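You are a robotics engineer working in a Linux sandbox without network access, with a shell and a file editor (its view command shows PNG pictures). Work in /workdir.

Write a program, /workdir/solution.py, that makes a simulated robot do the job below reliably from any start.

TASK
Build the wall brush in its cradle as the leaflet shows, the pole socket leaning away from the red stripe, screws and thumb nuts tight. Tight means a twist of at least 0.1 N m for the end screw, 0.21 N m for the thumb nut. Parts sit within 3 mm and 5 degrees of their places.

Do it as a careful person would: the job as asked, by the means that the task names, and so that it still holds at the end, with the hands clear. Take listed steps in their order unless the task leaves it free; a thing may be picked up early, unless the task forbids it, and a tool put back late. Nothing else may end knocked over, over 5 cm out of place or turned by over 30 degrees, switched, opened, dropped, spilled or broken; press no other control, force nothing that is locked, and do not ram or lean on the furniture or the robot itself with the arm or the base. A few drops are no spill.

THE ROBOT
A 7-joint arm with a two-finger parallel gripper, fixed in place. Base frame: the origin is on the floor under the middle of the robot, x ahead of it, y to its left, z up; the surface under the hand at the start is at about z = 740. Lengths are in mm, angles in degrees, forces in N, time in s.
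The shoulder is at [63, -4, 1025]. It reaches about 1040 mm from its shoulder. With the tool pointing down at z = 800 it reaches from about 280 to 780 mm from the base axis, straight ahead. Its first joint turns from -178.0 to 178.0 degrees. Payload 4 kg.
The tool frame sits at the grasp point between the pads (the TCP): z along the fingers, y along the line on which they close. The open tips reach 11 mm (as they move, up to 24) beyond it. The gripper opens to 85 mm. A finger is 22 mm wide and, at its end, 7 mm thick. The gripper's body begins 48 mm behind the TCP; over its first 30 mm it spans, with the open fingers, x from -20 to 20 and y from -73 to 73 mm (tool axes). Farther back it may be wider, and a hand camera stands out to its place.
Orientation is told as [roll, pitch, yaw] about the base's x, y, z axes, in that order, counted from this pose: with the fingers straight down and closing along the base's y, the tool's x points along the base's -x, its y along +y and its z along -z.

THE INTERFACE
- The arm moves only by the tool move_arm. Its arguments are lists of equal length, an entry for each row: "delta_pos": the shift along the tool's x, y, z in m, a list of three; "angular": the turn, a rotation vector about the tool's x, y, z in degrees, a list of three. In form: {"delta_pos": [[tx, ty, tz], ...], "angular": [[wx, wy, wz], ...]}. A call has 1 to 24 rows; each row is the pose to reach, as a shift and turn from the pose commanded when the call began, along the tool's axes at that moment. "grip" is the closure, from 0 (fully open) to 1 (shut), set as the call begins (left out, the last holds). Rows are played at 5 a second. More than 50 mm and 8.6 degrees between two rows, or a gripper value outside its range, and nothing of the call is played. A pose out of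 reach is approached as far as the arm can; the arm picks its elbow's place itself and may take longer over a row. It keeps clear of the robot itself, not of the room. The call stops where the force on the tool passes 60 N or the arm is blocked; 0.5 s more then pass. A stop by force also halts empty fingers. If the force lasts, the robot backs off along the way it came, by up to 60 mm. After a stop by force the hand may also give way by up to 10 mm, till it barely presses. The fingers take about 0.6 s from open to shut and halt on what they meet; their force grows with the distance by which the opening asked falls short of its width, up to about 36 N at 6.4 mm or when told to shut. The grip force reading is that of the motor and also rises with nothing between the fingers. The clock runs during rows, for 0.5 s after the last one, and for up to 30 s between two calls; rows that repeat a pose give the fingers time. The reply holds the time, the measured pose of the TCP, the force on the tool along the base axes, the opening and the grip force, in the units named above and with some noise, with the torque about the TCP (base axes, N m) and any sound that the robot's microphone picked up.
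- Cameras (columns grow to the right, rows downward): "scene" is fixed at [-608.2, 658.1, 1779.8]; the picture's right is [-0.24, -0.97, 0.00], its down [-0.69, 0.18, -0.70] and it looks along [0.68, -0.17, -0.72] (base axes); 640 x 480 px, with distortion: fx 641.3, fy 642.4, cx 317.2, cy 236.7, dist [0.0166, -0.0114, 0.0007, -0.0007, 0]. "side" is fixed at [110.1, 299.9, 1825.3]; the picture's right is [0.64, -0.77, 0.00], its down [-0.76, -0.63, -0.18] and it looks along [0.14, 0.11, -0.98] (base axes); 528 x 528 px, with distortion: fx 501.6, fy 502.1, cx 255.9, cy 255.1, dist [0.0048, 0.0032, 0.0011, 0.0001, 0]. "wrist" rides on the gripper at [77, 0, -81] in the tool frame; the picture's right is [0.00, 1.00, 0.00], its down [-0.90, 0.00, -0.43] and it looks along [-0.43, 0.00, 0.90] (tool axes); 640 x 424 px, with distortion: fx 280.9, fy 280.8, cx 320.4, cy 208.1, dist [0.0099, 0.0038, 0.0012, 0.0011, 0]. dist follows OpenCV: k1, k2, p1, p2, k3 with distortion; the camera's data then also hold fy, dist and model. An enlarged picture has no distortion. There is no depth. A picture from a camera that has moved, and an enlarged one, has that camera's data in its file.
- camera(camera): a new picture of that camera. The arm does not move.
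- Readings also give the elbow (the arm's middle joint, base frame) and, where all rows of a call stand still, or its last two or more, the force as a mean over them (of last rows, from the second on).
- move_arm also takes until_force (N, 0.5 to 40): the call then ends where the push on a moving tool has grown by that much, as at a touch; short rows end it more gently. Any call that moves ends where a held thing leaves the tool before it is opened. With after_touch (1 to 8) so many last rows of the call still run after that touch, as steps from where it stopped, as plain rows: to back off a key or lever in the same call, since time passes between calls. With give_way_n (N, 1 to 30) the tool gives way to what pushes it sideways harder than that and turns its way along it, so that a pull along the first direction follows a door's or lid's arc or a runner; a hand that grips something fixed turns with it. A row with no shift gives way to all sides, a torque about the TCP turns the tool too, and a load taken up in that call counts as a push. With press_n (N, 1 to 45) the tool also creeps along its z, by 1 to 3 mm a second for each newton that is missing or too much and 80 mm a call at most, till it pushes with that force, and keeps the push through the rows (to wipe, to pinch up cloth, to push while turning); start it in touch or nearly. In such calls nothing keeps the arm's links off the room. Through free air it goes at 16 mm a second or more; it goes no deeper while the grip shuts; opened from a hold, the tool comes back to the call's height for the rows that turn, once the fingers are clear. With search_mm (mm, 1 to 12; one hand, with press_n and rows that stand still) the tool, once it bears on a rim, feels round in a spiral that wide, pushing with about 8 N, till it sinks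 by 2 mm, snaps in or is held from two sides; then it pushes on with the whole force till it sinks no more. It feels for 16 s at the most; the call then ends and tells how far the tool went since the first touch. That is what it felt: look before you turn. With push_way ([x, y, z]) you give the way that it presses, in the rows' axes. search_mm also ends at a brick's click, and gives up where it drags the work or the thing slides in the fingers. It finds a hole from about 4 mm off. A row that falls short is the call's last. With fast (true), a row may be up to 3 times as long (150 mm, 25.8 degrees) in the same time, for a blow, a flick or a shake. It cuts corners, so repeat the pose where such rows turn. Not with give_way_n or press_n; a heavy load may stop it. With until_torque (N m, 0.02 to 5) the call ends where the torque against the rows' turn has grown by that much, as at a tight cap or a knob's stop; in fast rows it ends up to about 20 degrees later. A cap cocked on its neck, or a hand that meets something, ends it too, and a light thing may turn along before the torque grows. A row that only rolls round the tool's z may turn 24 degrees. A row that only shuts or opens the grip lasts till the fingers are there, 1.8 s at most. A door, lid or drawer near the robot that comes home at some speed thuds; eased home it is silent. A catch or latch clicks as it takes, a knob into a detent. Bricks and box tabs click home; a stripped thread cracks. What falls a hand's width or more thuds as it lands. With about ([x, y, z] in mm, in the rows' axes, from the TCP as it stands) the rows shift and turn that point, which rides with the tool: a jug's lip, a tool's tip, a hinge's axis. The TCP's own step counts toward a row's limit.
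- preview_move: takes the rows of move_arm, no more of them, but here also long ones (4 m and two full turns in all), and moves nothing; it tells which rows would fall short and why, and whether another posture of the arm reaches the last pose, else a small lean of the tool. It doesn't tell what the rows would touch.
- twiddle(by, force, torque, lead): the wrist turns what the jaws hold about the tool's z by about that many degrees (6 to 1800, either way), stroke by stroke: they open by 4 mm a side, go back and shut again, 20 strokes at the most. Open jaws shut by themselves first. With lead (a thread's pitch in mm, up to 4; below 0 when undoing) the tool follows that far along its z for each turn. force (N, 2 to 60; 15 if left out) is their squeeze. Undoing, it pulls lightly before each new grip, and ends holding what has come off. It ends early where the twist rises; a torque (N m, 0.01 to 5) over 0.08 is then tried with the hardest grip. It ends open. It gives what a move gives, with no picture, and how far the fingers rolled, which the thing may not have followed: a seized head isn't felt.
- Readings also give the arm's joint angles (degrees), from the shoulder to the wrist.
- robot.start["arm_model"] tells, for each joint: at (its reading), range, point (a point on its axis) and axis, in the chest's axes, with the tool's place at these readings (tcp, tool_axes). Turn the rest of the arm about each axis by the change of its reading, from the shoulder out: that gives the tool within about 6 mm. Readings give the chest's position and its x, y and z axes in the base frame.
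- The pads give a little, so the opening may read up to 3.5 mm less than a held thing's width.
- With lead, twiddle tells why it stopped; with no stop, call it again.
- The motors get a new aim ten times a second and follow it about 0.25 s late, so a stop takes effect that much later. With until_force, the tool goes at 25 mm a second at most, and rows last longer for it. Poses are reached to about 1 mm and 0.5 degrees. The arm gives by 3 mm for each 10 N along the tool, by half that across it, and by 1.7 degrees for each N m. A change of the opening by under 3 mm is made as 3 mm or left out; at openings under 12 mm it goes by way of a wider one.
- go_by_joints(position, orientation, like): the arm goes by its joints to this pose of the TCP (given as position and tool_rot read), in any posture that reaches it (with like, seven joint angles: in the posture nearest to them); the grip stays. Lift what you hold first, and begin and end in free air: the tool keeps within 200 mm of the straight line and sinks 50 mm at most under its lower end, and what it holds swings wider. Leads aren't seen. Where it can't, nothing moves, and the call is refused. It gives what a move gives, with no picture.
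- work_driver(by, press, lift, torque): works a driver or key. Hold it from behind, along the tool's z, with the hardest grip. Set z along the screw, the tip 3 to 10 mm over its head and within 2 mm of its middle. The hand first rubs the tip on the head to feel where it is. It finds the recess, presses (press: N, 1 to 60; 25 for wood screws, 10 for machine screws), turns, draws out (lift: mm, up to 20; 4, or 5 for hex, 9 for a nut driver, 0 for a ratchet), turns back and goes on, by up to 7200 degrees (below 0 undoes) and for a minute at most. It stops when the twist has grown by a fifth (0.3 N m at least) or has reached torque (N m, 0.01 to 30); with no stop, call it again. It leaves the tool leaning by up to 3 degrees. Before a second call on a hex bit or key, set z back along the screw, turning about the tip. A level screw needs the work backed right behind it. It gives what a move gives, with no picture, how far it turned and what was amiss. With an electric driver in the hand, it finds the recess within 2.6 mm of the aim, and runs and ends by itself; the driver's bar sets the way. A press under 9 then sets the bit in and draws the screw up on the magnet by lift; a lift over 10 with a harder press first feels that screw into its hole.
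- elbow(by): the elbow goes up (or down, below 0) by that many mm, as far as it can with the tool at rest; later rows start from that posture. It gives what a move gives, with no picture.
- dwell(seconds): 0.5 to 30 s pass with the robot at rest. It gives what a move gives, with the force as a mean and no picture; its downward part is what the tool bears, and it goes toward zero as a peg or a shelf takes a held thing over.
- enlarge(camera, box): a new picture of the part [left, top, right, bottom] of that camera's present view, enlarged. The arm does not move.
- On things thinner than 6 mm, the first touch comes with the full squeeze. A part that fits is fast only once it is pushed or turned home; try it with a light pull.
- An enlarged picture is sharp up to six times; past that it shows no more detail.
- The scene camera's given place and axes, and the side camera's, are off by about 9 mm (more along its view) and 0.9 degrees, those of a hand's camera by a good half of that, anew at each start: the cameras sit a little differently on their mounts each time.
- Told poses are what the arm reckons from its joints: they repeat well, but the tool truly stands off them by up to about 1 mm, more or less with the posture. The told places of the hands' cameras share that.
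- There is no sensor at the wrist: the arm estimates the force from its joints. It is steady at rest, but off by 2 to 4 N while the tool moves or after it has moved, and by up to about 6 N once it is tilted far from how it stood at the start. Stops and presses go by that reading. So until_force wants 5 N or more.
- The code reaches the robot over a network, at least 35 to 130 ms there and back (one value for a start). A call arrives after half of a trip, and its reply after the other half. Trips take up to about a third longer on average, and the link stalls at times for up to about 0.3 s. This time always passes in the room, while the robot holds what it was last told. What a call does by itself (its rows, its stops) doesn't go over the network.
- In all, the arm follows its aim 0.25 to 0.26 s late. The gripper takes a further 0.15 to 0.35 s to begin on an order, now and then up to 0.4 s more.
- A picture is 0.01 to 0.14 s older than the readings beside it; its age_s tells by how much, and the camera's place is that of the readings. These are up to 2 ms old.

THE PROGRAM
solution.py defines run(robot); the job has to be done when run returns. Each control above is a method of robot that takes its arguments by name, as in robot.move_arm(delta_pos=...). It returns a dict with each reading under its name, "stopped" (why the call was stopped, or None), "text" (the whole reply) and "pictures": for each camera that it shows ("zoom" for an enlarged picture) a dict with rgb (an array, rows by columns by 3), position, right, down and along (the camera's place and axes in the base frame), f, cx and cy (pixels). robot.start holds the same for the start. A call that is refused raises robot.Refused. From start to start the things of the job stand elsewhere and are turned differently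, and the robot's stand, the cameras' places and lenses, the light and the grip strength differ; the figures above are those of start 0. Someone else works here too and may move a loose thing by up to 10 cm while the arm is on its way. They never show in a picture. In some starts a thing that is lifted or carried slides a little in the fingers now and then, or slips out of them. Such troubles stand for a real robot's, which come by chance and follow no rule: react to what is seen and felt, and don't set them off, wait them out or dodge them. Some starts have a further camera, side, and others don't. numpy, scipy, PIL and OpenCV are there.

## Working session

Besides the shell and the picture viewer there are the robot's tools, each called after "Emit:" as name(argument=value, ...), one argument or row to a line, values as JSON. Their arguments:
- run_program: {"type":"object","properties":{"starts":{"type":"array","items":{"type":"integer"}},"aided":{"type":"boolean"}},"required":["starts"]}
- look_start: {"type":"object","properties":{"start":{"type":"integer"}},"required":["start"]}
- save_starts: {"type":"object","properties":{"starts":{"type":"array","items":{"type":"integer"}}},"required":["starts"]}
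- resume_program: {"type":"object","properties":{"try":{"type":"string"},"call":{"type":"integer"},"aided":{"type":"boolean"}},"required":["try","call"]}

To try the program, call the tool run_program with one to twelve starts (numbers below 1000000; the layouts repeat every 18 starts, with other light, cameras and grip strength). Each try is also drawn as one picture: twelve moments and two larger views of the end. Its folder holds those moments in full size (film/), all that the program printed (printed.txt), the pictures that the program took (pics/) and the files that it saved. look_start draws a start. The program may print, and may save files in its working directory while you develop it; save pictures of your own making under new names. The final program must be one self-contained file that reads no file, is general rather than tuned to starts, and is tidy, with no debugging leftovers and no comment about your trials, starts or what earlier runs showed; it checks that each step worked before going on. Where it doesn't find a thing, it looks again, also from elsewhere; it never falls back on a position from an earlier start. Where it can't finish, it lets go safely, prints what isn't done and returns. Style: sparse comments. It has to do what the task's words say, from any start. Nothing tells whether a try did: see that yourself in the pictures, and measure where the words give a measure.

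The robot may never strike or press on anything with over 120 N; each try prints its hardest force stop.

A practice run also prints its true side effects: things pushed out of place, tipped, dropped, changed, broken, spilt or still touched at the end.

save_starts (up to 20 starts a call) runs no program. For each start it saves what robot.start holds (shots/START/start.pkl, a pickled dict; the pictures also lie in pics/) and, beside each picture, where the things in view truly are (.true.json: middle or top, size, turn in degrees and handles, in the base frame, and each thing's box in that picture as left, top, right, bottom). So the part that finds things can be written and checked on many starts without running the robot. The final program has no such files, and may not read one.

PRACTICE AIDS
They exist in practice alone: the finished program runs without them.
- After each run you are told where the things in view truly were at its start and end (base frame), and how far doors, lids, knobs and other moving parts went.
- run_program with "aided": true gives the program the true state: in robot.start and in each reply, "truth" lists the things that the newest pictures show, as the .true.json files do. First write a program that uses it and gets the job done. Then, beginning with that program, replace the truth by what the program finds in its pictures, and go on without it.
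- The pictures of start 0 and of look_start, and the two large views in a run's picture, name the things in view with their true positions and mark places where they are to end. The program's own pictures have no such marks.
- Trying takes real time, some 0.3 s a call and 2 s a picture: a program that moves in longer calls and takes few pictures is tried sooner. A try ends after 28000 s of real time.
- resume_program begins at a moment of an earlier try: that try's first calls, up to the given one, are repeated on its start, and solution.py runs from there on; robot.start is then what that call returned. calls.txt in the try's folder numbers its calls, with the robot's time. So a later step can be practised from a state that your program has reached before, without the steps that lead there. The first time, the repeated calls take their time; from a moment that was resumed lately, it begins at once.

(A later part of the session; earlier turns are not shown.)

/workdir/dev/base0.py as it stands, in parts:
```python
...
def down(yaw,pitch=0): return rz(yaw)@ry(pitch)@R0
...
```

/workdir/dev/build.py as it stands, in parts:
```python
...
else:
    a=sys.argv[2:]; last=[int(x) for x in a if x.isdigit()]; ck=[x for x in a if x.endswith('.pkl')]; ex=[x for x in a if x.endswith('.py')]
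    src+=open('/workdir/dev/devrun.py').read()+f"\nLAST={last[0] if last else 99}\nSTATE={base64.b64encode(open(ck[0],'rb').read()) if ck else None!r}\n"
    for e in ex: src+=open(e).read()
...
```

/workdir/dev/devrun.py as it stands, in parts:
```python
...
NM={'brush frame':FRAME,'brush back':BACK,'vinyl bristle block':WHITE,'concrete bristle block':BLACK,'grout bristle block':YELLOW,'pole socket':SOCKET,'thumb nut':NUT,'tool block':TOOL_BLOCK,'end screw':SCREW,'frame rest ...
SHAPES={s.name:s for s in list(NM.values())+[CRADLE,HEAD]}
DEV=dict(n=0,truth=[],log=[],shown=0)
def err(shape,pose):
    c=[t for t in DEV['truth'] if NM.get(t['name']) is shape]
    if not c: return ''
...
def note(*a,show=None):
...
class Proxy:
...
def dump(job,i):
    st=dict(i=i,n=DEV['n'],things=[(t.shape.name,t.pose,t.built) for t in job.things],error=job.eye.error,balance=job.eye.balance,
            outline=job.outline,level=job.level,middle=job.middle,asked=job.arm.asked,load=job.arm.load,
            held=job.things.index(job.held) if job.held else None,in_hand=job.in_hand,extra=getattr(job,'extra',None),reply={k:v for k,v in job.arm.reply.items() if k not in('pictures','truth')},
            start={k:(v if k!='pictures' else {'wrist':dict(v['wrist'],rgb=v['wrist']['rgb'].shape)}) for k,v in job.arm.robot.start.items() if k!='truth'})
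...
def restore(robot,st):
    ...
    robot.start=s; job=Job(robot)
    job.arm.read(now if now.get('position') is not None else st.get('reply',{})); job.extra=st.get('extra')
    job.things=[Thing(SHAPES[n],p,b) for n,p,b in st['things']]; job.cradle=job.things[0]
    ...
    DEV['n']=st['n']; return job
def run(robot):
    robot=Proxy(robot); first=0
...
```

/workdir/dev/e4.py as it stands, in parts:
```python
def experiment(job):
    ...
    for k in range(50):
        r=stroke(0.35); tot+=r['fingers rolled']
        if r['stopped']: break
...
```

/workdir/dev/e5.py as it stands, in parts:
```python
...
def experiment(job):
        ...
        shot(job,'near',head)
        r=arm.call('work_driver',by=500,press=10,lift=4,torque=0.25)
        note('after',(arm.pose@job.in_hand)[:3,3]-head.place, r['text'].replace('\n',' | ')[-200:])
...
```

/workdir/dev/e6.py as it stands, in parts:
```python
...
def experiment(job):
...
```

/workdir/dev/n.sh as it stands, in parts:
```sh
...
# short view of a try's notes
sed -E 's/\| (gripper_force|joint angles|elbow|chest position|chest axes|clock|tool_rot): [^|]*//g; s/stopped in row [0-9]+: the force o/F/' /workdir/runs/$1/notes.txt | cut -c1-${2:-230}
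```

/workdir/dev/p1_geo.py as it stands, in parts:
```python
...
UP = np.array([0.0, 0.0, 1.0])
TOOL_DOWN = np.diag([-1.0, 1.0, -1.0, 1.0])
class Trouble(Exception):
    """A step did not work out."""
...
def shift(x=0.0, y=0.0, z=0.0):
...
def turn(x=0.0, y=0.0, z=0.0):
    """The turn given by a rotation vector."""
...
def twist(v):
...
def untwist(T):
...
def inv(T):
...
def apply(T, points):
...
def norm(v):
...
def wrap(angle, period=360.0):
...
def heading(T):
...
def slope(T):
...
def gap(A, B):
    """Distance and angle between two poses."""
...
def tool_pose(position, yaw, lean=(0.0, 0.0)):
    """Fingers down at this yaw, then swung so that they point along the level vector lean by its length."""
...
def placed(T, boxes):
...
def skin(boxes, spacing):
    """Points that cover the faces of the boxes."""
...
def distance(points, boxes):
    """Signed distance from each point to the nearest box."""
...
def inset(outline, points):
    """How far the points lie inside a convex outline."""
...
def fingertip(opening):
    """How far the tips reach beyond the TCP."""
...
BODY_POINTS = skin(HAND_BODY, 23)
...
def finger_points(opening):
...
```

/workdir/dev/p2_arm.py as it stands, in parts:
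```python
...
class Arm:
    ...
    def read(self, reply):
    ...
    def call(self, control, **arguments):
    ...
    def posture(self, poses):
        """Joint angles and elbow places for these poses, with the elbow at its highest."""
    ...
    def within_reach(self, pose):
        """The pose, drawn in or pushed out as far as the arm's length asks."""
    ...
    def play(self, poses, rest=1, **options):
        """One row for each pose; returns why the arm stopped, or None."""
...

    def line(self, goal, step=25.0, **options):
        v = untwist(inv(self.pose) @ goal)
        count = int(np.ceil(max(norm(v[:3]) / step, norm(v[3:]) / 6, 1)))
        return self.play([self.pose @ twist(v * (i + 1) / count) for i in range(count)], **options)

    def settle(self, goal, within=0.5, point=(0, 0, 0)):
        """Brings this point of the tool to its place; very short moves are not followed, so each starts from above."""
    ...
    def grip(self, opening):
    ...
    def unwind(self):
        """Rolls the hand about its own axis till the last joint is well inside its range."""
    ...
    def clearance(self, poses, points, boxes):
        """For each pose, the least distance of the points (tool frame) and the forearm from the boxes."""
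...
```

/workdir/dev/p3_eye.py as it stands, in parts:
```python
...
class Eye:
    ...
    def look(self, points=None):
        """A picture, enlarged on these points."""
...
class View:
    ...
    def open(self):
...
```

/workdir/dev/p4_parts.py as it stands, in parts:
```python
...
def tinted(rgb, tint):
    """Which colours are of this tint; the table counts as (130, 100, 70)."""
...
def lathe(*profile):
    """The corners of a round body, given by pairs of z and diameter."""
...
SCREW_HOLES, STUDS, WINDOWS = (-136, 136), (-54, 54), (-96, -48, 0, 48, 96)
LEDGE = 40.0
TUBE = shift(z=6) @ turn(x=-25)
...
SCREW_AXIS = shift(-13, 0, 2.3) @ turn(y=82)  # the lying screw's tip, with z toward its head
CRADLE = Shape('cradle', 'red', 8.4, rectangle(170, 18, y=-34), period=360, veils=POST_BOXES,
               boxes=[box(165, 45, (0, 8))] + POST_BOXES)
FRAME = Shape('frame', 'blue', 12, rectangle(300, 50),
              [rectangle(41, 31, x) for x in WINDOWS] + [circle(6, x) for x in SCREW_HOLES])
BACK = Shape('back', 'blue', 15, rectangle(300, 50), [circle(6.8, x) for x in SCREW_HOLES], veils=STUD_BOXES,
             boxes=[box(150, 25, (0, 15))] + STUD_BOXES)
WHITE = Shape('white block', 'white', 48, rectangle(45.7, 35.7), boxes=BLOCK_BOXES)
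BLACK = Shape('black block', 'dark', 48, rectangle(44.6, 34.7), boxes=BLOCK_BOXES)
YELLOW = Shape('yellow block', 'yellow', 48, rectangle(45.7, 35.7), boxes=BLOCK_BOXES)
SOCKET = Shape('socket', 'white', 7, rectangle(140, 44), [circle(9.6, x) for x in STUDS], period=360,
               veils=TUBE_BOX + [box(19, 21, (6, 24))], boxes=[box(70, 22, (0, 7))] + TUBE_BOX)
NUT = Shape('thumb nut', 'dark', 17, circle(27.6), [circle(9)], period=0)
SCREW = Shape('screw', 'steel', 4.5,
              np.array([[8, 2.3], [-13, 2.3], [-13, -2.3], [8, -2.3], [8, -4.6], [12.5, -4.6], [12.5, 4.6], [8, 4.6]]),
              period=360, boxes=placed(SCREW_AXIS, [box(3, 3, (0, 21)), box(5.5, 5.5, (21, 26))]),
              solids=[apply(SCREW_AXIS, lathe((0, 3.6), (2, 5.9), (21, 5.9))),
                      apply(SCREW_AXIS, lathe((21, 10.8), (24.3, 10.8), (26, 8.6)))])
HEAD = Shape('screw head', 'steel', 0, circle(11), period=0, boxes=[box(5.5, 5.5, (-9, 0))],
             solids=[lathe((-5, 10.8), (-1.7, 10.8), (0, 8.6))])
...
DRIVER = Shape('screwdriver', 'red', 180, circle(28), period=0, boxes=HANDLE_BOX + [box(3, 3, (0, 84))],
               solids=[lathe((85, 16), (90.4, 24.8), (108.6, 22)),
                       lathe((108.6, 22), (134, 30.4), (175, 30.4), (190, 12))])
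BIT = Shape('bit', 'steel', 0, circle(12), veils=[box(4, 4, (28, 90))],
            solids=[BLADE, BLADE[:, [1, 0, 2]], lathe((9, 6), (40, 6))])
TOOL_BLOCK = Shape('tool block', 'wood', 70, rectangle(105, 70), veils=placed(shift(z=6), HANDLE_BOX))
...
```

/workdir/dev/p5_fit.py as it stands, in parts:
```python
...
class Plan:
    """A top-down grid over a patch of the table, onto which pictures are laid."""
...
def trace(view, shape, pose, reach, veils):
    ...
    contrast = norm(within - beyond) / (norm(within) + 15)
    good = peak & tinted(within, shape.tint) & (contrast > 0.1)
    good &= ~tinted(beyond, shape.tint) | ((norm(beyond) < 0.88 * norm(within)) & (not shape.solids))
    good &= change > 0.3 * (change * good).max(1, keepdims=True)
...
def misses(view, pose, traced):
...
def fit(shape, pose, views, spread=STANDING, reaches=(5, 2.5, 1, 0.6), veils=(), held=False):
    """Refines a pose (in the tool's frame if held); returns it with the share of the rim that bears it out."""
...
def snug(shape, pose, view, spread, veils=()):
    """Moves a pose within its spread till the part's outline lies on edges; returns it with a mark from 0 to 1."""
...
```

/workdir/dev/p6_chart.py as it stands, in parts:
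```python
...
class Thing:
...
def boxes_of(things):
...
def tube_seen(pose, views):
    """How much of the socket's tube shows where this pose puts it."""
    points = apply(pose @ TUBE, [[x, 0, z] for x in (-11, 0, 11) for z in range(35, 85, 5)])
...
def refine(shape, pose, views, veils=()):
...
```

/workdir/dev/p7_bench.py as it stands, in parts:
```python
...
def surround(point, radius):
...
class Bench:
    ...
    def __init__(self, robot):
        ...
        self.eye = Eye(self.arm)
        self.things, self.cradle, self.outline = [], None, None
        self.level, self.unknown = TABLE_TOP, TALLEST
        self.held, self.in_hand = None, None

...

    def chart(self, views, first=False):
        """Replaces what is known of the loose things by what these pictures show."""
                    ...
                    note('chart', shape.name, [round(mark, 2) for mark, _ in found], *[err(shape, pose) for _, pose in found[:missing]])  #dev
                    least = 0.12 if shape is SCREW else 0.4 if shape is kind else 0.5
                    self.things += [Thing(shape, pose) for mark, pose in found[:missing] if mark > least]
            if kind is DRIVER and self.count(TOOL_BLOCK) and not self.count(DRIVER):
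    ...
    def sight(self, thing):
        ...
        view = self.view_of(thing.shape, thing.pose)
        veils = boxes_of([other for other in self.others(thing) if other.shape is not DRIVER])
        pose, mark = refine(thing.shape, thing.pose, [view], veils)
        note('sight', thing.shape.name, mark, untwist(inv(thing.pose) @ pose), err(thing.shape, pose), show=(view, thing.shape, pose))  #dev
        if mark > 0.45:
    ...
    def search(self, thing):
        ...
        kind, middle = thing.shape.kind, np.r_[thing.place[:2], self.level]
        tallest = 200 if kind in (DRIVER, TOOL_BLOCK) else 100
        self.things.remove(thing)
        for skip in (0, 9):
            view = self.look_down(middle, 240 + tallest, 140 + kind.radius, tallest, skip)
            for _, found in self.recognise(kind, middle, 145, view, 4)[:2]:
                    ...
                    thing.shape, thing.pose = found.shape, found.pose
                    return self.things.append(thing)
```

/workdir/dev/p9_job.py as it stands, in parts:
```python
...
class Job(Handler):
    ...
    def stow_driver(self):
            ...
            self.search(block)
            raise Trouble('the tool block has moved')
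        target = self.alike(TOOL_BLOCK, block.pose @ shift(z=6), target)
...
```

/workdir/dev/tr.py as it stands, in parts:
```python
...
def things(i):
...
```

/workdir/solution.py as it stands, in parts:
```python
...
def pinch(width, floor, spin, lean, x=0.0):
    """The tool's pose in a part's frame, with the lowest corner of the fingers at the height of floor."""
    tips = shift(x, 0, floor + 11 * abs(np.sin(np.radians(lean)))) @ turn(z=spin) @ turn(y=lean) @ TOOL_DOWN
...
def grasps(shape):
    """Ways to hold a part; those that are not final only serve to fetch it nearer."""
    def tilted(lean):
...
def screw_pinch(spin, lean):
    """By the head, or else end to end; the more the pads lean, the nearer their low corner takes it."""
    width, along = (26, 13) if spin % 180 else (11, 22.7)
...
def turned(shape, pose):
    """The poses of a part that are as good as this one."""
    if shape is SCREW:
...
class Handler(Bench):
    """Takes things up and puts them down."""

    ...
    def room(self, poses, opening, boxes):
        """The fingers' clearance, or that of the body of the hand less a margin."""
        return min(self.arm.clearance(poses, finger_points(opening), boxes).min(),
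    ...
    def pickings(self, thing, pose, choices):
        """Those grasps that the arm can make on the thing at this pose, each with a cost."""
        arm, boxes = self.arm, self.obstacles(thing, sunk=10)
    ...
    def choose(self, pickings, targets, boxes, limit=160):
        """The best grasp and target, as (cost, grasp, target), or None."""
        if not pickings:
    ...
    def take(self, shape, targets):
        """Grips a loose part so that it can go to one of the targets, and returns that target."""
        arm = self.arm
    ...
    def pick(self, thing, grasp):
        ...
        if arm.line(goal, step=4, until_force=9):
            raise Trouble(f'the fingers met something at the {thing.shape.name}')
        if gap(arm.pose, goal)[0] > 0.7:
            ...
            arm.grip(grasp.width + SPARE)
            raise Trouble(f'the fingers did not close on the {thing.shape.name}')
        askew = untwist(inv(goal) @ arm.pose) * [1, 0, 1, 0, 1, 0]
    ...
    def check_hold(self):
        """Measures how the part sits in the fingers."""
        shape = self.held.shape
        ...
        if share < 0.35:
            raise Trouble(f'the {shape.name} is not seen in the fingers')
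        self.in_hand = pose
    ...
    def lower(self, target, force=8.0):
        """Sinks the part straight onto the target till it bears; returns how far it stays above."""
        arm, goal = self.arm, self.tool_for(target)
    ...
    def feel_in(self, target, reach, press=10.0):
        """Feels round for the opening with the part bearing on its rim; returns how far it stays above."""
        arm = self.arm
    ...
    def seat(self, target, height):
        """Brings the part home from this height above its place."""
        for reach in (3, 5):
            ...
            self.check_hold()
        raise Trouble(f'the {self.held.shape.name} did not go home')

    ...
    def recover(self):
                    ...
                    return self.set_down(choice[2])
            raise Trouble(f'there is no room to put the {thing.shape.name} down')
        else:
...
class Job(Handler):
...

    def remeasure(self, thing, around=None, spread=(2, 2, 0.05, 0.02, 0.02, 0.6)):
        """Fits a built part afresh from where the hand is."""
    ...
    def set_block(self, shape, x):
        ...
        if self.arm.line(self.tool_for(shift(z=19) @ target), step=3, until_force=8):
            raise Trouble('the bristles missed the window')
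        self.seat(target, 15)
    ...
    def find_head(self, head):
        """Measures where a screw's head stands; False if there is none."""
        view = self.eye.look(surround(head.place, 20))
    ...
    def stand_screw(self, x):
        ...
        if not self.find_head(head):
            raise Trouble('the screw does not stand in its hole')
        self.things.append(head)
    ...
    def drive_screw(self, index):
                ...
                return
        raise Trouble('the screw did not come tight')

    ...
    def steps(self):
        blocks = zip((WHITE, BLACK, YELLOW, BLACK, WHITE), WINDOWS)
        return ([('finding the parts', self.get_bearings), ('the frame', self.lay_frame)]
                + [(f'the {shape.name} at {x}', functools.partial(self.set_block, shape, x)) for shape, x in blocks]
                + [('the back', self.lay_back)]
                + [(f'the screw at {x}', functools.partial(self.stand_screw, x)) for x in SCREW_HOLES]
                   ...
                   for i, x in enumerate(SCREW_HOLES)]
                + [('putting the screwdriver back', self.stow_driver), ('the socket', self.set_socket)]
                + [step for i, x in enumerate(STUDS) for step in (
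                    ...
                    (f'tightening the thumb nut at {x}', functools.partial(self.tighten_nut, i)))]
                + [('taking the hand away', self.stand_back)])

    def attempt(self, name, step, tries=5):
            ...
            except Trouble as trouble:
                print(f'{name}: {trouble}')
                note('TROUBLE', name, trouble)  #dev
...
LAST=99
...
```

```bash
cd /workdir; python3 - <<'E'
def sub(f,a,b,n=1):
    s=open(f).read(); assert s.count(a)==1,(f,a,s.count(a)); open(f,'w').write(s.replace(a,b))
sub('dev/p5_fit.py','''    good = peak & tinted(within, shape.tint) & (contrast > 0.1)
    good &= ~tinted(beyond, shape.tint) | (''','''    shade = 0.8 if shape.tint in ('white', 'wood') else 1
    good = peak & tinted(within / shade, shape.tint) & (contrast > 0.1)
    good &= ~tinted(beyond / shade, shape.tint) | (''')
sub('dev/p7_bench.py','''                    least = 0.12 if shape is SCREW else 0.4 if shape is kind else 0.5
''','''                    found = sorted(((mark - 0.15 * self.misses(kind, pose), pose) for mark, pose in found),
                                   key=lambda item: -item[0])
                    least = 0.12 if shape is SCREW else 0.4 if shape is kind else 0.5
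''')
sub('dev/p7_bench.py','''    def chart(self''','''    def misses(self, kind, pose):
        """How often this kind of thing was sought here in vain."""
        return sum(lost.shape.kind is kind and gap(lost.pose, pose)[0] < 25 for lost in self.lost)

    def chart(self''')
sub('dev/p7_bench.py',"self.things, self.cradle, self.outline = [], None, None","self.things, self.lost, self.cradle, self.outline = [], [], None, None")
sub('dev/p7_bench.py',"                    return self.things.append(thing)\n","                    return self.things.append(thing)\n        self.lost.append(thing)\n")
sub('dev/p7_bench.py',"self.held, self.in_hand = None, None","self.held, self.in_hand, self.sought = None, None, None")
E
cat > dev/p8_hand.py <<'E'


# ---------------------------------------------------------------- grasps

Grasp = collections.namedtuple('Grasp', 'pose width cost final spare', defaults=[16])


def pinch(width, floor, spin, lean, x=0.0, roll=0.0):
    """The tool's pose in a part's frame, with the lowest corner of the fingers at the height of floor."""
    rise = np.abs(np.sin(np.radians([lean, roll]))) @ [11, width / 2 + 7.5]
    return shift(x, 0, floor + rise) @ turn(z=spin) @ turn(x=roll) @ turn(y=lean) @ TOOL_DOWN @ shift(z=-fingertip(width))


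@functools.lru_cache(None)
def grasps(shape):
    """Ways to hold a part; those that are not final only serve to fetch it nearer."""
    def tilted(lean):
        return abs(lean) * (1 if lean > 0 else 1.6)

    if isinstance(shape, Fallen):
        return list(righting_pinches(shape))
    if shape in (FRAME, BACK):
        return [Grasp(pinch(50, 1 if roll else 2, spin, lean, x, roll), 50, tilted(lean) + abs(x) / 3 + 4 * abs(roll), not roll)
                for spin in (0, 180) for lean in range(-24, 33, 4) for x in (0, -12, 12, -24, 24, -40, 40)
                for roll in (0, -3, 3, -6, 6, -9, 9) if (shape is FRAME or abs(x) < 30) and not (roll and x % 24)]
    if shape is SOCKET:
        return [Grasp(TUBE @ shift(z=66) @ turn(z=spin) @ turn(y=lean) @ TOOL_DOWN, 30,
                      0.3 * abs(wrap(spin - 90, 180)) + 0.3 * tilted(lean)
                      + 0.5 * slope(TUBE @ turn(z=spin) @ turn(y=lean)), True)
                for spin in range(0, 360, 15) for lean in range(-45, 46, 5)]
    if shape is NUT:
        return [Grasp(pinch(28, 6, spin, lean), 28, tilted(lean), lean == 0)
                for spin in range(0, 360, 15) for lean in (0, 6, 12, 18, 26, 34, -8, -16)]
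    if shape is SCREW:
        return [screw_pinch(spin, lean) for spin in range(0, 360, 90) for lean in range(-36, 37, 4)]
    if shape is DRIVER:
        return [Grasp(shift(z=154) @ turn(z=spin) @ TOOL_DOWN, 28, 0, True) for spin in range(0, 360, 60)]
    return [Grasp(pinch(46 if spin % 180 else 36, 39.5, spin, lean), 46 if spin % 180 else 36, tilted(lean),
                  spin % 180 == 0 and -16 <= lean <= 28)
            for spin in range(0, 360, 90) for lean in range(-28, 41, 4)]


def screw_pinch(spin, lean):
    """By the head, or else end to end; the more the pads lean, the nearer their low corner takes it."""
    width, along = (26, 13) if spin % 180 else (11, 22.7)
    pose, point = pinch(width, 0.6, spin, lean), apply(SCREW_AXIS, [0, 0, along])
    corner = -np.sign(lean) * max(11 - 3 / max(abs(np.sin(np.radians(lean))), 0.1), 0)
    level = pose[:3, 0] * [1, 1, 0]
    pose = shift(*level * (apply(inv(pose), point)[0] - corner) / (level @ level)) @ pose
    final = spin == 180 and -32 <= lean <= -8
    return Grasp(pose, width, abs(lean + 20) if final else abs(lean) + 25 * (width > 11), final)


def righting_pinches(shape):
    """Pinches on a fallen part; with the final ones the hand clears the table after the part is turned up, too."""
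    def clear(pose):
        return apply(pose, finger_points(shape.width))[:, 2].min() > 0.4 and apply(pose, BODY_POINTS)[:, 2].min() > 9

    for spin, lean in itertools.product((90, 270), range(-64, 65, 4)):
        pose = shift(*shape.spot) @ turn(z=spin) @ turn(y=lean) @ TOOL_DOWN @ shift(z=6 - fingertip(shape.width))
        after = slope(shape.righted @ pose @ TOOL_DOWN)
        final = after < 66 and clear(shape.righted @ pose)
        if clear(pose):
            yield Grasp(pose, shape.width, max(abs(lean), after * final) / 2 + 8 * (lean < 0), final)


def turned(shape, pose):
    """The poses of a part that are as good as this one."""
    if shape is SCREW:
        return [pose @ SCREW_AXIS @ turn(z=angle) @ inv(SCREW_AXIS) for angle in range(0, 360, 10)]
    return [pose @ turn(z=angle) for angle in range(0, 360, shape.period or 15)]


def alike(shape, pose, like):
    return min(turned(shape, pose), key=lambda other: gap(other, like)[1])


def drawn_back(shape, tool):
    """The tool's pose with the fingers clear of the part."""
    return tool @ shift(z=-{SOCKET: 58, DRIVER: 66}.get(shape, 42))


# ---------------------------------------------------------------- taking and putting

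class Handler(Bench):
    """Takes things up and puts them down."""

    def room(self, poses, opening, boxes):
        """The fingers' clearance, or that of the body of the hand less a margin."""
        return min(self.arm.clearance(poses, finger_points(opening), boxes).min(),
                   self.arm.clearance(poses, BODY_POINTS, boxes).min() - 5)

    def pickings(self, thing, pose, choices):
        """Those grasps that the arm can make on the thing at this pose, each with a cost."""
        arm, boxes = self.arm, self.obstacles(thing, sunk=10)
        tools = np.array([[pose @ grasp.pose, drawn_back(thing.shape, pose @ grasp.pose)] for grasp in choices])
        slack = arm.slack(tools).reshape(-1, 2).min(1)
        out = []
        for i in sorted(np.flatnonzero(slack > 2), key=lambda i: choices[i].cost)[:260]:
            for spare in (16, 8):
                room = self.room([tools[i, 0], tools[i, 0] @ shift(z=-20), tools[i, 1]], choices[i].width + spare, boxes)
                if room > 1:
                    cost = choices[i].cost + 3 * max(8 - room, 0) + max(10 - slack[i], 0) + 2 * (16 - spare)
                    out.append((cost, choices[i]._replace(spare=spare)))
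                if not -4 < room <= 1:
                    break
            if len(out) >= 70:
                break
        return out

    def choose(self, pickings, targets, boxes, limit=160):
        """The best grasp and target, as (cost, grasp, target), or None."""
        pairs = [(cost, grasp, target) for cost, grasp in pickings for target in targets]
        if not pairs:
            return None
        tools = np.array([target @ grasp.pose for _, grasp, target in pairs])
        slack = np.minimum(self.arm.slack(tools), self.arm.slack(shift(z=45) @ tools))
        costs = np.array([pair[0] for pair in pairs]) + 0.7 * np.maximum(20 - slack, 0)
        best = None
        for i in [i for i in np.argsort(costs) if slack[i] > 3][:limit]:
            if best and costs[i] > best[0]:
                break
            _, grasp, target = pairs[i]
            room = self.room([tools[i], shift(z=45) @ tools[i]], round(grasp.width) + 12, boxes)
            cost = costs[i] + 2 * max(14 - room, 0)
            if room > 2 and (not best or cost < best[0]):
                best = cost, grasp, target
        return best

    def free_places(self, thing, shape):
        """Lists of poses in which the thing, as this shape, can be left within easy reach, the best first."""
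        if shape is DRIVER:
            hole = self.loose(TOOL_BLOCK).pose @ DRIVER_HOLE
            yield from ([hole], turned(DRIVER, hole))
            return
        points = Plan(self.cradle.pose, (460, 260), 20).points(0).reshape(-1, 3)
        boxes, cloud, small = boxes_of(self.others(thing)), skin(shape.boxes, 12), min(shape.radius, 30)
        room = np.min([distance(points + UP * z, boxes) for z in (5, 45, 90)] + [inset(self.outline, points)], 0)
        cost = (np.maximum(small + 50 - room, 0) * 4 + np.abs(norm((points - self.arm.shoulder)[:, :2]) - 560)
                + 0.25 * norm(points - thing.place))
        tried = [np.zeros(3)]
        for point in points[[i for i in np.argsort(cost) if room[i] > small + 12]]:
            poses = [shift(*point) @ turn(z=yaw) for yaw in range(0, 360, 20)] * bool(norm(tried - point).min() > 25)
            poses = [pose for pose in poses if distance(apply(pose, cloud), boxes).min() > 12
                     and inset(self.outline, apply(pose, cloud)).min() > 0]
            if poses:
                yield poses
                tried.append(point)
            if len(tried) > 24:
                return

    def plan(self, thing, targets):
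        """A grasp, where to go with it, and whether that is a target or first a place on the table."""
        shape, choices = thing.shape, grasps(thing.shape)
        finals = sorted((grasp for grasp in choices if grasp.final), key=lambda grasp: grasp.cost)
        if isinstance(shape, Fallen):
            stands = itertools.islice(self.free_places(thing, shape.following), 5)
            targets = [place @ shape.righted for places in stands for place in places]
            beyond = self.obstacles(thing, sunk=16)
        else:
            beneath = [other for other in self.things if other.built and other.shape is not SOCKET]
            beyond = self.obstacles(thing, *([] if shape in (SCREW, DRIVER) else beneath))
        direct = self.choose(self.pickings(thing, thing.pose, finals), targets, beyond)
        note('plan', shape.name, direct and (round(direct[0]), direct[1].spare, untwist(direct[1].pose @ TOOL_DOWN)))  #dev
        pickings = [] if shape is DRIVER or (direct and direct[0] < 60) else self.pickings(thing, thing.pose, choices)
        for places in self.free_places(thing, shape) if pickings else ():
            options = []
            for place in places:
                first = self.choose(pickings, [place], self.obstacles(thing, sunk=16), 12)
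                then = first and self.choose(self.pickings(thing, place, finals[:30]), targets, beyond)
                if then and (not direct or then[0] < direct[0] - 20):
                    options.append((first[0] + 2 * then[0], first[1], place))
            if options:
                return min(options, key=lambda option: option[0])[1:] + (False,)
            if direct and norm(places[0][:3, 3] - thing.place) > 250:
                break
        if direct:
            return direct[1], direct[2], True
        raise Trouble(f'the {shape.name} cannot be reached')

    def take(self, kind, targets):
        """Grips a loose part so that it can go to one of the targets, and returns that target."""
        arm = self.arm
        for _ in range(12):
            thing = self.sought = self.loose(kind)
            shape, planned = thing.shape, thing.pose
            grasp, target, direct = self.plan(thing, targets)
            if abs(arm.asked - grasp.width - grasp.spare) > 1:
                arm.grip(grasp.width + grasp.spare)
            self.travel(drawn_back(shape, planned @ grasp.pose))
            if not self.sight(thing):
                self.search(thing)
            elif np.less(gap(planned, thing.pose), (6, 12)).all():
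                self.pick(thing, grasp)
                if direct and shape is kind:
                    return target
                if direct:
                    thing.shape = shape.following
                    self.in_hand, target = self.in_hand @ inv(shape.righted), target @ inv(shape.righted)
                self.set_down(target)
                if kind is DRIVER and not targets and thing.shape is kind:
                    return None
        raise Trouble(f'the {kind.name} could not be taken')

    def pick(self, thing, grasp):
        arm, goal = self.arm, thing.pose @ grasp.pose
        arm.line(drawn_back(thing.shape, goal) @ shift(z=8))
        if arm.line(goal, step=4, until_force=9):
            raise Trouble(f'the fingers met something at the {thing.shape.name}')
        if gap(arm.pose, goal)[0] > 0.7:
            arm.settle(goal, 0.5)
        arm.grip(0)
        note('pick', thing.shape.name, arm.opening, arm.reply['gripper_force'], arm.force, untwist(inv(goal) @ arm.pose))  #dev
        if not -4.5 < arm.opening - grasp.width < (4 if thing.shape.kind is DRIVER else 2):
            arm.grip(grasp.width + grasp.spare)
            raise Trouble(f'the fingers did not close on the {thing.shape.name}')
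        askew = untwist(inv(goal) @ arm.pose) * [1, 0, 1, 0, 1, 0]
        self.held, self.in_hand, arm.load = thing, inv(grasp.pose @ twist(askew)), arm.opening
        arm.line(arm.within_reach(shift(z=82 if thing.shape is DRIVER else 14) @ arm.pose), step=6)
        self.check_hold()

    def tool_for(self, pose):
        return pose @ inv(self.in_hand)

    def check_hold(self):
        """Measures how the part sits in the fingers."""
        shape = self.held.shape
        if not isinstance(shape, Fallen):
            pose, mark = {SCREW: self.held_screw, DRIVER: self.held_driver}.get(shape, self.held_face)()
            if mark < 0.3:
                raise Trouble(f'the {shape.name} is not seen in the fingers')
            self.in_hand = pose

    def held_face(self):
        shape = self.held.shape
        view = self.view_of(shape, self.arm.pose @ self.in_hand, 6)
        pose, share = fit(shape, self.in_hand, [view], (1.5, 1.5, 0.5, 0.5, 0.5, 1), held=True)
        loose, better = fit(shape, self.in_hand, [view], (5, 5, 5, 8, 8, 8), (9, 7, 4, 2, 1, 0.6), held=True)
        note('hold', shape.name, share, untwist(inv(self.in_hand) @ pose), better, untwist(inv(self.in_hand) @ loose), err(shape, self.arm.pose @ pose), show=(view, shape, view.tool @ pose))  #dev
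        return (loose, better) if better > share + 0.2 else (pose, share)

    def held_screw(self):
        view = self.eye.look(surround((self.arm.pose @ self.in_hand)[:3, 3], 25))
        pose, mark = snug(SCREW, view.tool @ self.in_hand, view, (1.5, 1.2, 0.5, 0, 1.5, 5))
        note('outline', mark, untwist(inv(view.tool @ self.in_hand) @ pose), err(SCREW, pose), show=(view, SCREW, pose))  #dev
        return inv(view.tool) @ pose, mark

    def held_driver(self):
        """The handle tells how far the screwdriver has slid, the bit how it leans."""
        view = self.eye.look(apply(self.arm.pose @ self.in_hand, lathe((-10, 40), (125, 44))))
        pose, share = fit(DRIVER, self.in_hand, [view], (3, 3, 20, 0.02, 0.02, 0), (14, 14, 8, 4, 2, 1, 0.6), held=True)
        note('handle', share, untwist(inv(self.in_hand) @ pose), show=(view, DRIVER, view.tool @ pose))  #dev
        view = self.eye.look(surround((self.arm.pose @ pose)[:3, 3], 20))
        bit, mark = snug(BIT, view.tool @ pose, view, (3, 3, 0, 0, 0, 12))
        x, y = (inv(view.tool @ pose) @ bit)[:2, 3] * (mark > 0.35)
        note('bit', mark, untwist(inv(view.tool @ pose) @ bit), 'tip', (inv(view.tool) @ bit)[:3, 3], err(DRIVER, bit), show=(view, BIT, bit))  #dev
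        return pose @ shift(x, y) @ turn(np.degrees(y / 105), -np.degrees(x / 105)), share

    def lower(self, target, force=8.0):
        """Sinks the part straight onto the target till it bears; returns how far it stays above."""
        arm, goal = self.arm, self.tool_for(target)
        height = arm.pose[2, 3] - goal[2, 3]
        steps = np.r_[np.arange(height - 3, 3, -3), np.arange(min(3, height - 0.5), -4, -0.8)]
        stopped = arm.play([shift(z=z) @ goal for z in steps], until_force=force)  #dev
        note('lower', self.held.shape.name, stopped and stopped[:30], arm.force, untwist(inv(target) @ arm.pose @ self.in_hand))  #dev
        arm.play([shift(z=z) @ goal for z in steps], until_force=force)  #final
        return arm.pose[2, 3] - goal[2, 3]

    def feel_in(self, target, reach, press=10.0):
        """Feels round for the opening with the part bearing on its rim; returns how far it stays above."""
        arm = self.arm
        arm.play([arm.pose], rest=1, press_n=press, search_mm=reach, push_way=(-arm.pose[2, :3]).tolist())
        note('feel', arm.reply['text'].replace('\n', ' | ')[:60], arm.reply['stopped'], arm.reply['text'][-300:].replace('\n', ' | '), arm.force, untwist(inv(target) @ arm.pose @ self.in_hand))  #dev
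        return arm.pose[2, 3] - self.tool_for(target)[2, 3]

    def seat(self, target, height, within=1.8):
        """Brings the part home from this height above its place."""
        for reach in (3, 5):
            self.arm.settle(self.tool_for(shift(z=height) @ target))
            if self.lower(target) < within or self.feel_in(target, reach) < within:
                return
            self.arm.line(self.tool_for(shift(z=height + 6) @ target), step=8)
            self.check_hold()
        raise Trouble(f'the {self.held.shape.name} did not go home')

    def release(self, pose):
        arm, thing = self.arm, self.held
        thing.pose, self.held = pose, None
        arm.grip(arm.opening + 12)
        arm.line(arm.within_reach(drawn_back(thing.shape, arm.pose)), step=10)
        return thing

    def set_down(self, place):
        """Puts the screwdriver into its block, or a part on the bare table."""
        if self.held.shape is DRIVER:
            return self.sheathe(place)
        self.travel(self.arm.within_reach(self.tool_for(shift(z=22) @ place)))
        self.check_hold()
        self.arm.line(self.tool_for(shift(z=9) @ place))
        self.lower(place)
        return self.release(place)

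    def sheathe(self, place):
        block = self.loose(TOOL_BLOCK)
        self.travel(self.tool_for(shift(z=88) @ place))
        self.check_hold()
        spin = heading(inv(block.pose) @ place)
        if not self.sight(block):
            self.search(block)
            raise Trouble('the tool block has moved')
        place = block.pose @ DRIVER_HOLE @ turn(z=spin)
        self.seat(place, 70, 6)
        driver = self.release(place)
        if not self.sight(driver):
            self.sought = driver
            raise Trouble('the screwdriver does not stand in its block')
        return driver

    def put_away(self):
        thing = self.held
        picking = [(0, Grasp(inv(self.in_hand), self.arm.opening, 0, False))]
        for places in self.free_places(thing, thing.shape):
            choice = self.choose(picking, places, self.obstacles(thing, sunk=16))
            if choice:
                return self.set_down(choice[2])
        raise Trouble(f'there is no room to put the {thing.shape.name} down')

    def recover(self):
        """Frees the hand after a step that went wrong, and looks again at the part that it was after."""
        arm, thing = self.arm, self.held or self.sought
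        if self.held and arm.load is not None:
            arm.line(arm.within_reach(shift(z=45) @ arm.pose), step=8)
            self.put_away()
            return
        if self.held:
            self.held, thing.pose = None, shift(*(arm.pose @ self.in_hand)[:2, 3], self.level)
            arm.grip(40)
        else:
            arm.line(arm.within_reach(arm.pose @ shift(z=-45)), step=10)
        self.sought = None
        if thing in self.things and not thing.built:
            self.search(thing)
E
```

```text
(no output)
```

```bash
cd /workdir; python3 - <<'E'
def sub(f,a,b,n=1):
    s=open(f).read(); assert s.count(a)==1,(f,a,s.count(a)); open(f,'w').write(s.replace(a,b))
f='dev/p8_hand.py'
sub(f,'''        stopped = arm.play([shift(z=z) @ goal for z in steps], until_force=force)  #dev
        note('lower', self.held.shape.name, stopped and stopped[:30], arm.force, untwist(inv(target) @ arm.pose @ self.in_hand))  #dev
        arm.play([shift(z=z) @ goal for z in steps], until_force=force)  #final
''','''        arm.play([shift(z=z) @ goal for z in steps], until_force=force)
        note('lower', self.held.shape.name, str(arm.reply['stopped'])[:30], arm.force, untwist(inv(target) @ arm.pose @ self.in_hand))  #dev
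''')
sub(f,'''            if poses:
                yield poses
                tried.append(point)
            if len(tried) > 24:
                return
''','''            if poses:
                tried.append(point)
                yield poses
''')
sub(f,'''        for places in self.free_places(thing, shape) if pickings else ():
''','''        for places in itertools.islice(self.free_places(thing, shape), 0 if not pickings else 4 if direct else 20):
''')
sub(f,'''            if direct and norm(places[0][:3, 3] - thing.place) > 250:
                break
''','')
s=open(f).read(); a=s.index('    def take(self'); b=s.index('    def pick(self')
s=s[:a]+'''    def take(self, kind, targets):
        """Grips a loose part so that it can go to one of the targets, and returns that target."""
        for _ in range(12):
            target = self.go_for(self.loose(kind), targets)
            if self.held:
                return target
        raise Trouble(f'the {kind.name} could not be taken')

    def go_for(self, thing, targets):
        """Takes the thing, or else does what must come first: finds it anew, fetches it nearer or sets it up."""
        shape, planned, self.sought = thing.shape, thing.pose, thing
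        grasp, target, direct = self.plan(thing, targets)
        if abs(self.arm.asked - grasp.width - grasp.spare) > 1:
            self.arm.grip(grasp.width + grasp.spare)
        self.travel(drawn_back(shape, planned @ grasp.pose))
        if not self.sight(thing):
            self.search(thing)
        elif np.less(gap(planned, thing.pose), (6, 12)).all():
            self.pick(thing, grasp)
            if not direct:
                self.set_down(target)
            elif isinstance(shape, Fallen):
                thing.shape, self.in_hand = shape.following, self.in_hand @ inv(shape.righted)
                self.set_down(target @ inv(shape.righted))
        return target

'''+s[b:]
open(f,'w').write(s)
sub(f,"        thing.pose, self.held = pose, None\n        arm.grip(arm.opening + 12)","        thing.pose, self.held, self.sought = pose, None, None\n        arm.grip(arm.opening + 12)")
f='dev/p7_bench.py'
sub(f,'''        veils = boxes_of([other for other in self.others(thing) if other.shape is not DRIVER])
        pose, mark = refine(thing.shape, thing.pose, [view], veils)
''','''        pose, mark = refine(thing.shape, thing.pose, [view], boxes_of(self.others(thing)))
''')
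sub(f,'''        tallest = 200 if kind in (DRIVER, TOOL_BLOCK) else 100
''','''        away, unknown = {DRIVER: (440, 200), TOOL_BLOCK: (440, 100)}.get(kind, (340, 100))
''')
sub(f,"self.look_down(middle, 240 + tallest, 140 + kind.radius, tallest, skip)","self.look_down(middle, away, 140 + kind.radius, unknown, skip)")
E
cat > dev/p9_job.py <<'E'


# ---------------------------------------------------------------- the job

BLOCKS = (WHITE, BLACK, YELLOW, BLACK, WHITE)
SCREW_TWIST, NUT_TWIST = 0.25, 0.32
NUT_START, NUT_TRAVEL, NUT_PITCH, STROKE = 30.5, 7.5, 1.25, 75.0


class Job(Handler):
    def __init__(self, robot):
        super().__init__(robot)
        self.tight, self.hand_clear = set(), False

    def built(self, shape, x=0):
        """The part that is built in at this place along the cradle, or None."""
        return next((thing for thing in self.things if thing.shape is shape and thing.built
                     and abs(apply(inv(self.cradle.pose), thing.place)[0] - x) < 20), None)

    def remeasure(self, thing, around=None):
        """Fits a built part afresh from where the hand is; True if it is in its place."""
        view = self.view_of(thing.shape, thing.pose) if around is None else self.eye.look(around)
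        veils = boxes_of(self.others(thing, self.cradle))
        if self.held:
            veils += placed(self.arm.pose @ self.in_hand, self.held.shape.boxes)
        pose, share = fit(thing.shape, thing.pose, [view], (2, 2, 0.05, 0.02, 0.02, 0.6), (4, 2, 1, 0.6), veils)
        note('remeasure', thing.shape.name, share, untwist(inv(thing.pose) @ pose), err(thing.shape, pose), show=(view, thing.shape, pose))  #dev
        found = share > 0.4 and np.less(gap(pose, thing.pose), (5, 4)).all()
        if found:
            thing.pose = pose
        return found

    def confirm(self, check, thing):
        """Makes the check from here, and if it fails, from two other places."""
        for skip in (0, 12):
            if check(thing):
                return True
            self.travel(self.vantage(thing.place, 230, skip))
        return check(thing)

    def build_in(self, pose):
        thing = self.release(pose)
        if not self.confirm(self.remeasure, thing):
            raise Trouble(f'the {thing.shape.name} is not seen in its place')
        thing.built = True

    def lay_frame(self):
        place = self.cradle.pose @ shift(z=LEDGE)
        target = self.take(FRAME, turned(FRAME, place))
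        self.travel(self.tool_for(shift(z=26) @ target))
        self.check_hold()
        self.seat(target, 12)
        self.build_in(place)

    def set_block(self, shape, x):
        frame, window = self.built(FRAME), shift(x, 0, FRAME.top - 38)
        target = self.take(shape, turned(shape, frame.pose @ window))
        self.travel(self.tool_for(shift(z=62) @ target))
        self.arm.line(self.tool_for(shift(z=50) @ target))
        self.check_hold()
        self.remeasure(frame, surround(apply(frame.pose, [x, 0, FRAME.top]), 80))
        target = alike(shape, frame.pose @ window, target)
        self.arm.settle(self.tool_for(shift(z=42) @ target), 0.9)
        if self.arm.line(self.tool_for(shift(z=19) @ target), step=3, until_force=8):
            raise Trouble('the bristles missed the window')
        self.seat(target, 15)
        self.build_in(target)

    def lay_back(self):
        place = self.built(FRAME).pose @ shift(z=FRAME.top)
        target = self.take(BACK, turned(BACK, place))
        self.travel(self.tool_for(shift(z=30) @ target))
        self.check_hold()
        self.seat(target, 13)
        self.build_in(place)
        self.travel(self.vantage(place[:3, 3], 280))
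        self.remeasure(self.built(BACK))

    def find_head(self, head):
        """Measures where a screw's head stands; False if there is none."""
        view = self.eye.look(surround(head.place, 20))
        veils = placed(self.arm.pose @ self.in_hand, self.held.shape.boxes) if self.held else ()
        pose, mark = snug(HEAD, head.pose, view, (2, 2, 0.3, 0, 0, 0), veils)
        note('head', mark, untwist(inv(head.pose) @ pose), show=(view, HEAD, pose))  #dev
        if mark > 0.5:
            head.pose = pose
        return mark > 0.5

    def stand_screw(self, x):
        hole = self.built(BACK).pose @ shift(x, 0, BACK.top)

        def sunk(depth):
            return hole @ shift(z=-depth) @ inv(SCREW_AXIS)

        target = self.take(SCREW, turned(SCREW, sunk(4)))
        self.travel(self.tool_for(shift(z=36) @ target))
        self.check_hold()
        self.seat(alike(SCREW, sunk(8), target), 13)
        self.things.remove(self.release(sunk(17)))
        head = Thing(HEAD, hole @ shift(z=9), built=True)
        if not self.confirm(self.find_head, head):
            raise Trouble('the screw does not stand in its hole')
        self.things.append(head)

    def poised(self, head, height, roll):
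        """The tool straight down with the bit's tip this high over the head and the last joint near roll."""
        poses = [tool_pose(head.place + UP * height, yaw) @ shift(*-self.in_hand[:3, 3]) for yaw in range(0, 360, 10)]
        return poses[np.abs(self.arm.posture(poses)[0][:, 6] - roll).argmin()]

    def drive_screw(self, x):
        arm, head, level = self.arm, self.built(HEAD, x), self.built(BACK).place[2] + BACK.top
        if not self.held:
            self.take(DRIVER, turned(DRIVER, shift(z=20) @ head.pose))
        seen = False
        for roll in (30, -50, 110):
            self.travel(self.poised(head, 32, roll))
            self.check_hold()
            if not self.find_head(head):
                continue
            seen = True
            arm.settle(self.poised(head, 5, roll), 0.5, self.in_hand[:3, 3])
            for _ in range(6):
                stopped = arm.call('work_driver', by=3600, press=10, lift=4, torque=SCREW_TWIST)['stopped']
                if stopped:
                    break
            ended = arm.pose
            arm.line(shift(z=30) @ ended, step=6)
            self.check_hold()
            arm.unwind()
            tip = (ended @ self.in_hand)[:3, 3]
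            note('driven', stopped, tip - head.place, tip[2] - level, self.in_hand[:3, 3])  #dev
            if norm((tip - head.place)[:2]) < 6:
                head.pose[2, 3] = level + np.clip(tip[2] - level + 2.8, 4, 9)
                if stopped and 'twist' in stopped and tip[2] - level < 3.3:
                    return self.tight.add(x)
        if not seen:
            self.things.remove(head)
        raise Trouble('the screw did not come tight' if seen else 'the screw is not in its hole')

    def driver_stowed(self):
        return any(thing.shape is DRIVER for thing in self.others())

    def stow_driver(self):
        if self.held:
            self.put_away()
        elif self.loose(DRIVER).shape is not DRIVER:
            self.go_for(self.loose(DRIVER), [])

    def set_socket(self):
        back = self.built(BACK)
        self.take(SOCKET, [back.pose @ shift(z=BACK.top)])
        self.travel(self.tool_for(back.pose @ shift(z=BACK.top + 42)))
        self.check_hold()
        self.remeasure(back)
        self.seat(back.pose @ shift(z=BACK.top), 25)
        self.build_in(back.pose @ shift(z=BACK.top))

    def stroke_start(self, x, sunk=0.0):
        """The tool's pose on a nut, such that a stroke from there clears the socket's tube."""
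        nut, spin = self.built(BACK).pose @ shift(x, 0, NUT_START), 55 if x < 0 else 200
        return shift(z=-sunk) @ min((nut @ pinch(28, 6, spin + side, 0) for side in (0, 180)),
                                    key=lambda pose: abs(self.arm.posture(pose @ turn(z=STROKE / 2))[0][0, 6]))

    def stroke(self, start, torque=NUT_TWIST, by=STROKE):
        """Turns a nut by one stroke and rolls back; returns how far that draws it down and whether the twist rose."""
        arm = self.arm
        reply = arm.call('twiddle', by=by, force=15, torque=torque, lead=NUT_PITCH)
        arm.asked = arm.opening
        arm.line(start, spin=8)
        return reply['fingers rolled'] / 360 * NUT_PITCH, 'twist' in (reply['stopped'] or '')

    def find_nut(self, nut):
        """Measures how high a nut sits on its stud; False if it is not there."""
        view = self.view_of(NUT, nut.pose)
        pose, share = fit(NUT, nut.pose, [view], (0.5, 0.5, 5, 0.02, 0.02, 0))
        note('nut', share, untwist(inv(nut.pose) @ pose), err(NUT, pose), show=(view, NUT, pose))  #dev
        if share > 0.3:
            nut.pose = shift(z=pose[2, 3] - nut.place[2]) @ nut.pose
        return share > 0.3

    def confirm_nut(self, nut, x):
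        """Lifts the hand off the nut and returns how far the nut is down."""
        self.arm.line(shift(z=30) @ self.arm.pose, step=8)
        if not self.confirm(self.find_nut, nut):
            nut.built, self.sought = False, nut
            raise Trouble('the thumb nut is not on its stud')
        return self.sunk(nut)

    def sunk(self, nut):
        return self.built(BACK).place[2] + NUT_START - nut.place[2]

    def start_nut(self, x):
        back = self.built(BACK)

        def target():
            return shift(*apply(back.pose, [x, 0, NUT_START])) @ turn(z=heading(self.stroke_start(x) @ self.in_hand))

        self.take(NUT, turned(NUT, back.pose @ shift(x, 0, NUT_START)))
        self.travel(self.tool_for(shift(z=32) @ target()))
        self.check_hold()
        self.remeasure(back)
        self.seat(target(), 10)
        nut = self.held
        nut.pose, nut.built, self.held, self.arm.load = target(), True, None, None
        self.stroke(self.arm.pose)
        self.confirm_nut(nut, x)

    def tighten_nut(self, x):
        arm, nut = self.arm, self.built(NUT, x)
        sunk, firm = np.clip(self.sunk(nut), 0, NUT_TRAVEL), 0
        if gap(arm.pose, shift(z=30) @ self.stroke_start(x, sunk))[0] > 8:
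            arm.grip(44)
            self.travel(shift(z=30) @ self.stroke_start(x, sunk))
        arm.line(shift(z=22) @ self.stroke_start(x, sunk))
        if arm.line(self.stroke_start(x, sunk), step=4, until_force=9):
            raise Trouble('the fingers met something at the thumb nut')
        for _ in range(44):
            drawn, rose = self.stroke(self.stroke_start(x, sunk))
            sunk, firm = min(sunk + drawn, NUT_TRAVEL), firm + 1 if rose else 0
            if firm == 2:
                self.stroke(self.stroke_start(x, sunk), NUT_TWIST + 0.15, 30)
                break
        nut.pose = shift(z=self.sunk(nut) - sunk) @ nut.pose
        if self.confirm_nut(nut, x) < NUT_TRAVEL - 2.5 or firm < 2:
            raise Trouble('the thumb nut is not tight on the socket')
        self.tight.add(x)

    def stand_back(self):
        self.travel(self.vantage(self.built(BACK).place, 330))
        self.hand_clear = True

    def steps_left(self):
        """The steps that are not done, in their order, each as its name, its method and the method's arguments."""
        steps = [(self.cradle, 'finding the cradle', self.get_bearings),
                 (self.built(FRAME), 'the frame', self.lay_frame)]
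        steps += [(self.built(shape, x), f'the {shape.name} at {x} mm', self.set_block, shape, x)
                  for shape, x in zip(BLOCKS, WINDOWS)]
        steps += [(self.built(BACK), 'the back', self.lay_back)]
        steps += [(self.built(HEAD, x), f'the screw at {x} mm', self.stand_screw, x) for x in SCREW_HOLES]
        steps += [(x in self.tight, f'tightening the screw at {x} mm', self.drive_screw, x) for x in SCREW_HOLES]
        steps += [(self.driver_stowed(), 'putting the screwdriver back', self.stow_driver),
                  (self.built(SOCKET), 'the socket', self.set_socket)]
        for x in STUDS:
            steps += [(self.built(NUT, x), f'the thumb nut at {x} mm', self.start_nut, x),
                      (x in self.tight, f'tightening the thumb nut at {x} mm', self.tighten_nut, x)]
        steps += [(self.hand_clear, 'taking the hand away', self.stand_back)]
        return [step for done, *step in steps if not done]

    def free_hand(self):
        """Recovers from a step that went wrong; as a last resort it lowers what it holds and lets go."""
        for _ in range(4):
            try:
                return self.recover()
            except Exception as trouble:
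                print(f'recovering: {trouble}')
                note('TROUBLE recovering', trouble, '' if isinstance(trouble, Trouble) else traceback.format_exc())  #dev
        if self.held:
            with contextlib.suppress(Trouble):
                self.arm.line(shift(z=self.level - self.arm.pose[2, 3]) @ self.arm.pose, step=5, until_force=8)
                self.release(self.arm.pose @ self.in_hand)

    def build(self):
        tries = collections.Counter()
        while self.steps_left():
            name, method, *arguments = self.steps_left()[0]
            tries[name] += 1
            if tries[name] > 6:
                return
            try:
                method(*arguments)
                stepped(self, name)  #dev
            except Exception as trouble:
                print(f'{name}: {trouble}')
                note('TROUBLE', name, trouble, '' if isinstance(trouble, Trouble) else traceback.format_exc())  #dev
                self.free_hand()
                stepped(self, 'recovery')  #dev


def run(robot):
    job = Job(robot)
    job.build()
    left = [step[0] for step in job.steps_left()]
    print('Not done: ' + '; '.join(left) if left else 'The brush is built.')
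E
python3 - <<'E'
def sub(f,a,b,n=1):
    s=open(f).read(); assert s.count(a)==1,(f,a,s.count(a)); open(f,'w').write(s.replace(a,b))
sub('dev/p2_arm.py','''    def line(self, goal, step=25.0, **options):''','''    def line(self, goal, step=25.0, spin=6.0, **options):''')
sub('dev/p2_arm.py',"norm(v[3:]) / 6, 1)))\n        return self.play([self.pose @ twist","norm(v[3:]) / spin, 1)))\n        return self.play([self.pose @ twist")
f='dev/p9_job.py'
s=open(f).read(); s=s.replace('confirm_nut(self, nut, x)','confirm_nut(self, nut)').replace('self.confirm_nut(nut, x)','self.confirm_nut(nut)'); open(f,'w').write(s)
f='dev/devrun.py'; s=open(f).read()
s=s.replace("SHAPES={s.name:s for s in list(NM.values())+[CRADLE,HEAD]}","SHAPES={s.name:s for s in list(NM.values())+[CRADLE,HEAD]}\nSHAPES.update({f'{k.name}#{i}':s for k in list(SHAPES.values()) for i,s in enumerate(k.fallen)})\nKEY={v:k for k,v in SHAPES.items()}")
s=s.replace("c=[t for t in DEV['truth'] if NM.get(t['name']) is shape]","pose=pose@shape.rest; shape=shape.kind\n    c=[t for t in DEV['truth'] if NM.get(t['name']) is shape]")
s=s.replace("things=[(t.shape.name,t.pose,t.built)","things=[(KEY[t.shape],t.pose,t.built)")
s=s.replace("extra=getattr(job,'extra',None)","tight=job.tight").replace("job.extra=st.get('extra')","job.tight=st.get('tight',set())")
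s=s.replace("outline=job.outline,level=job.level,middle=job.middle","outline=job.outline,level=job.level,middle=getattr(job,'middle',0)")
a=s.index('def run(robot):')
s=s[:a]+'''class Halt(BaseException): pass
def stepped(job,name):
    note('== done',name,job.arm.robot.clock,round(time.process_time())); DEV['i']=DEV.get('i',0)+1; dump(job,DEV['i'])
    if name==LAST: raise Halt
def run(robot):
    robot=Proxy(robot)
    if STATE: st=pickle.loads(base64.b64decode(STATE)); job=restore(robot,st); DEV['i']=st['i']
    else: job=Job(robot)
    DEV['job']=job
    try: experiment(job) if 'experiment' in globals() else job.build()
    except Halt: pass
    left=[step[0] for step in job.steps_left()]; note('END',left[:2]); print('Not done: '+left[0] if left else 'The brush is built.')
'''
open(f,'w').write(s)
f='dev/build.py'; s=open(f).read()
s=s.replace("last=[int(x) for x in a if x.isdigit()]","last=[x for x in a if not x.endswith(('.pkl','.py'))]").replace("{last[0] if last else 99}","{last[0] if last else None!r}")
open(f,'w').write(s)
E
python3 dev/build.py dev && echo ok
```

```text
ok
```

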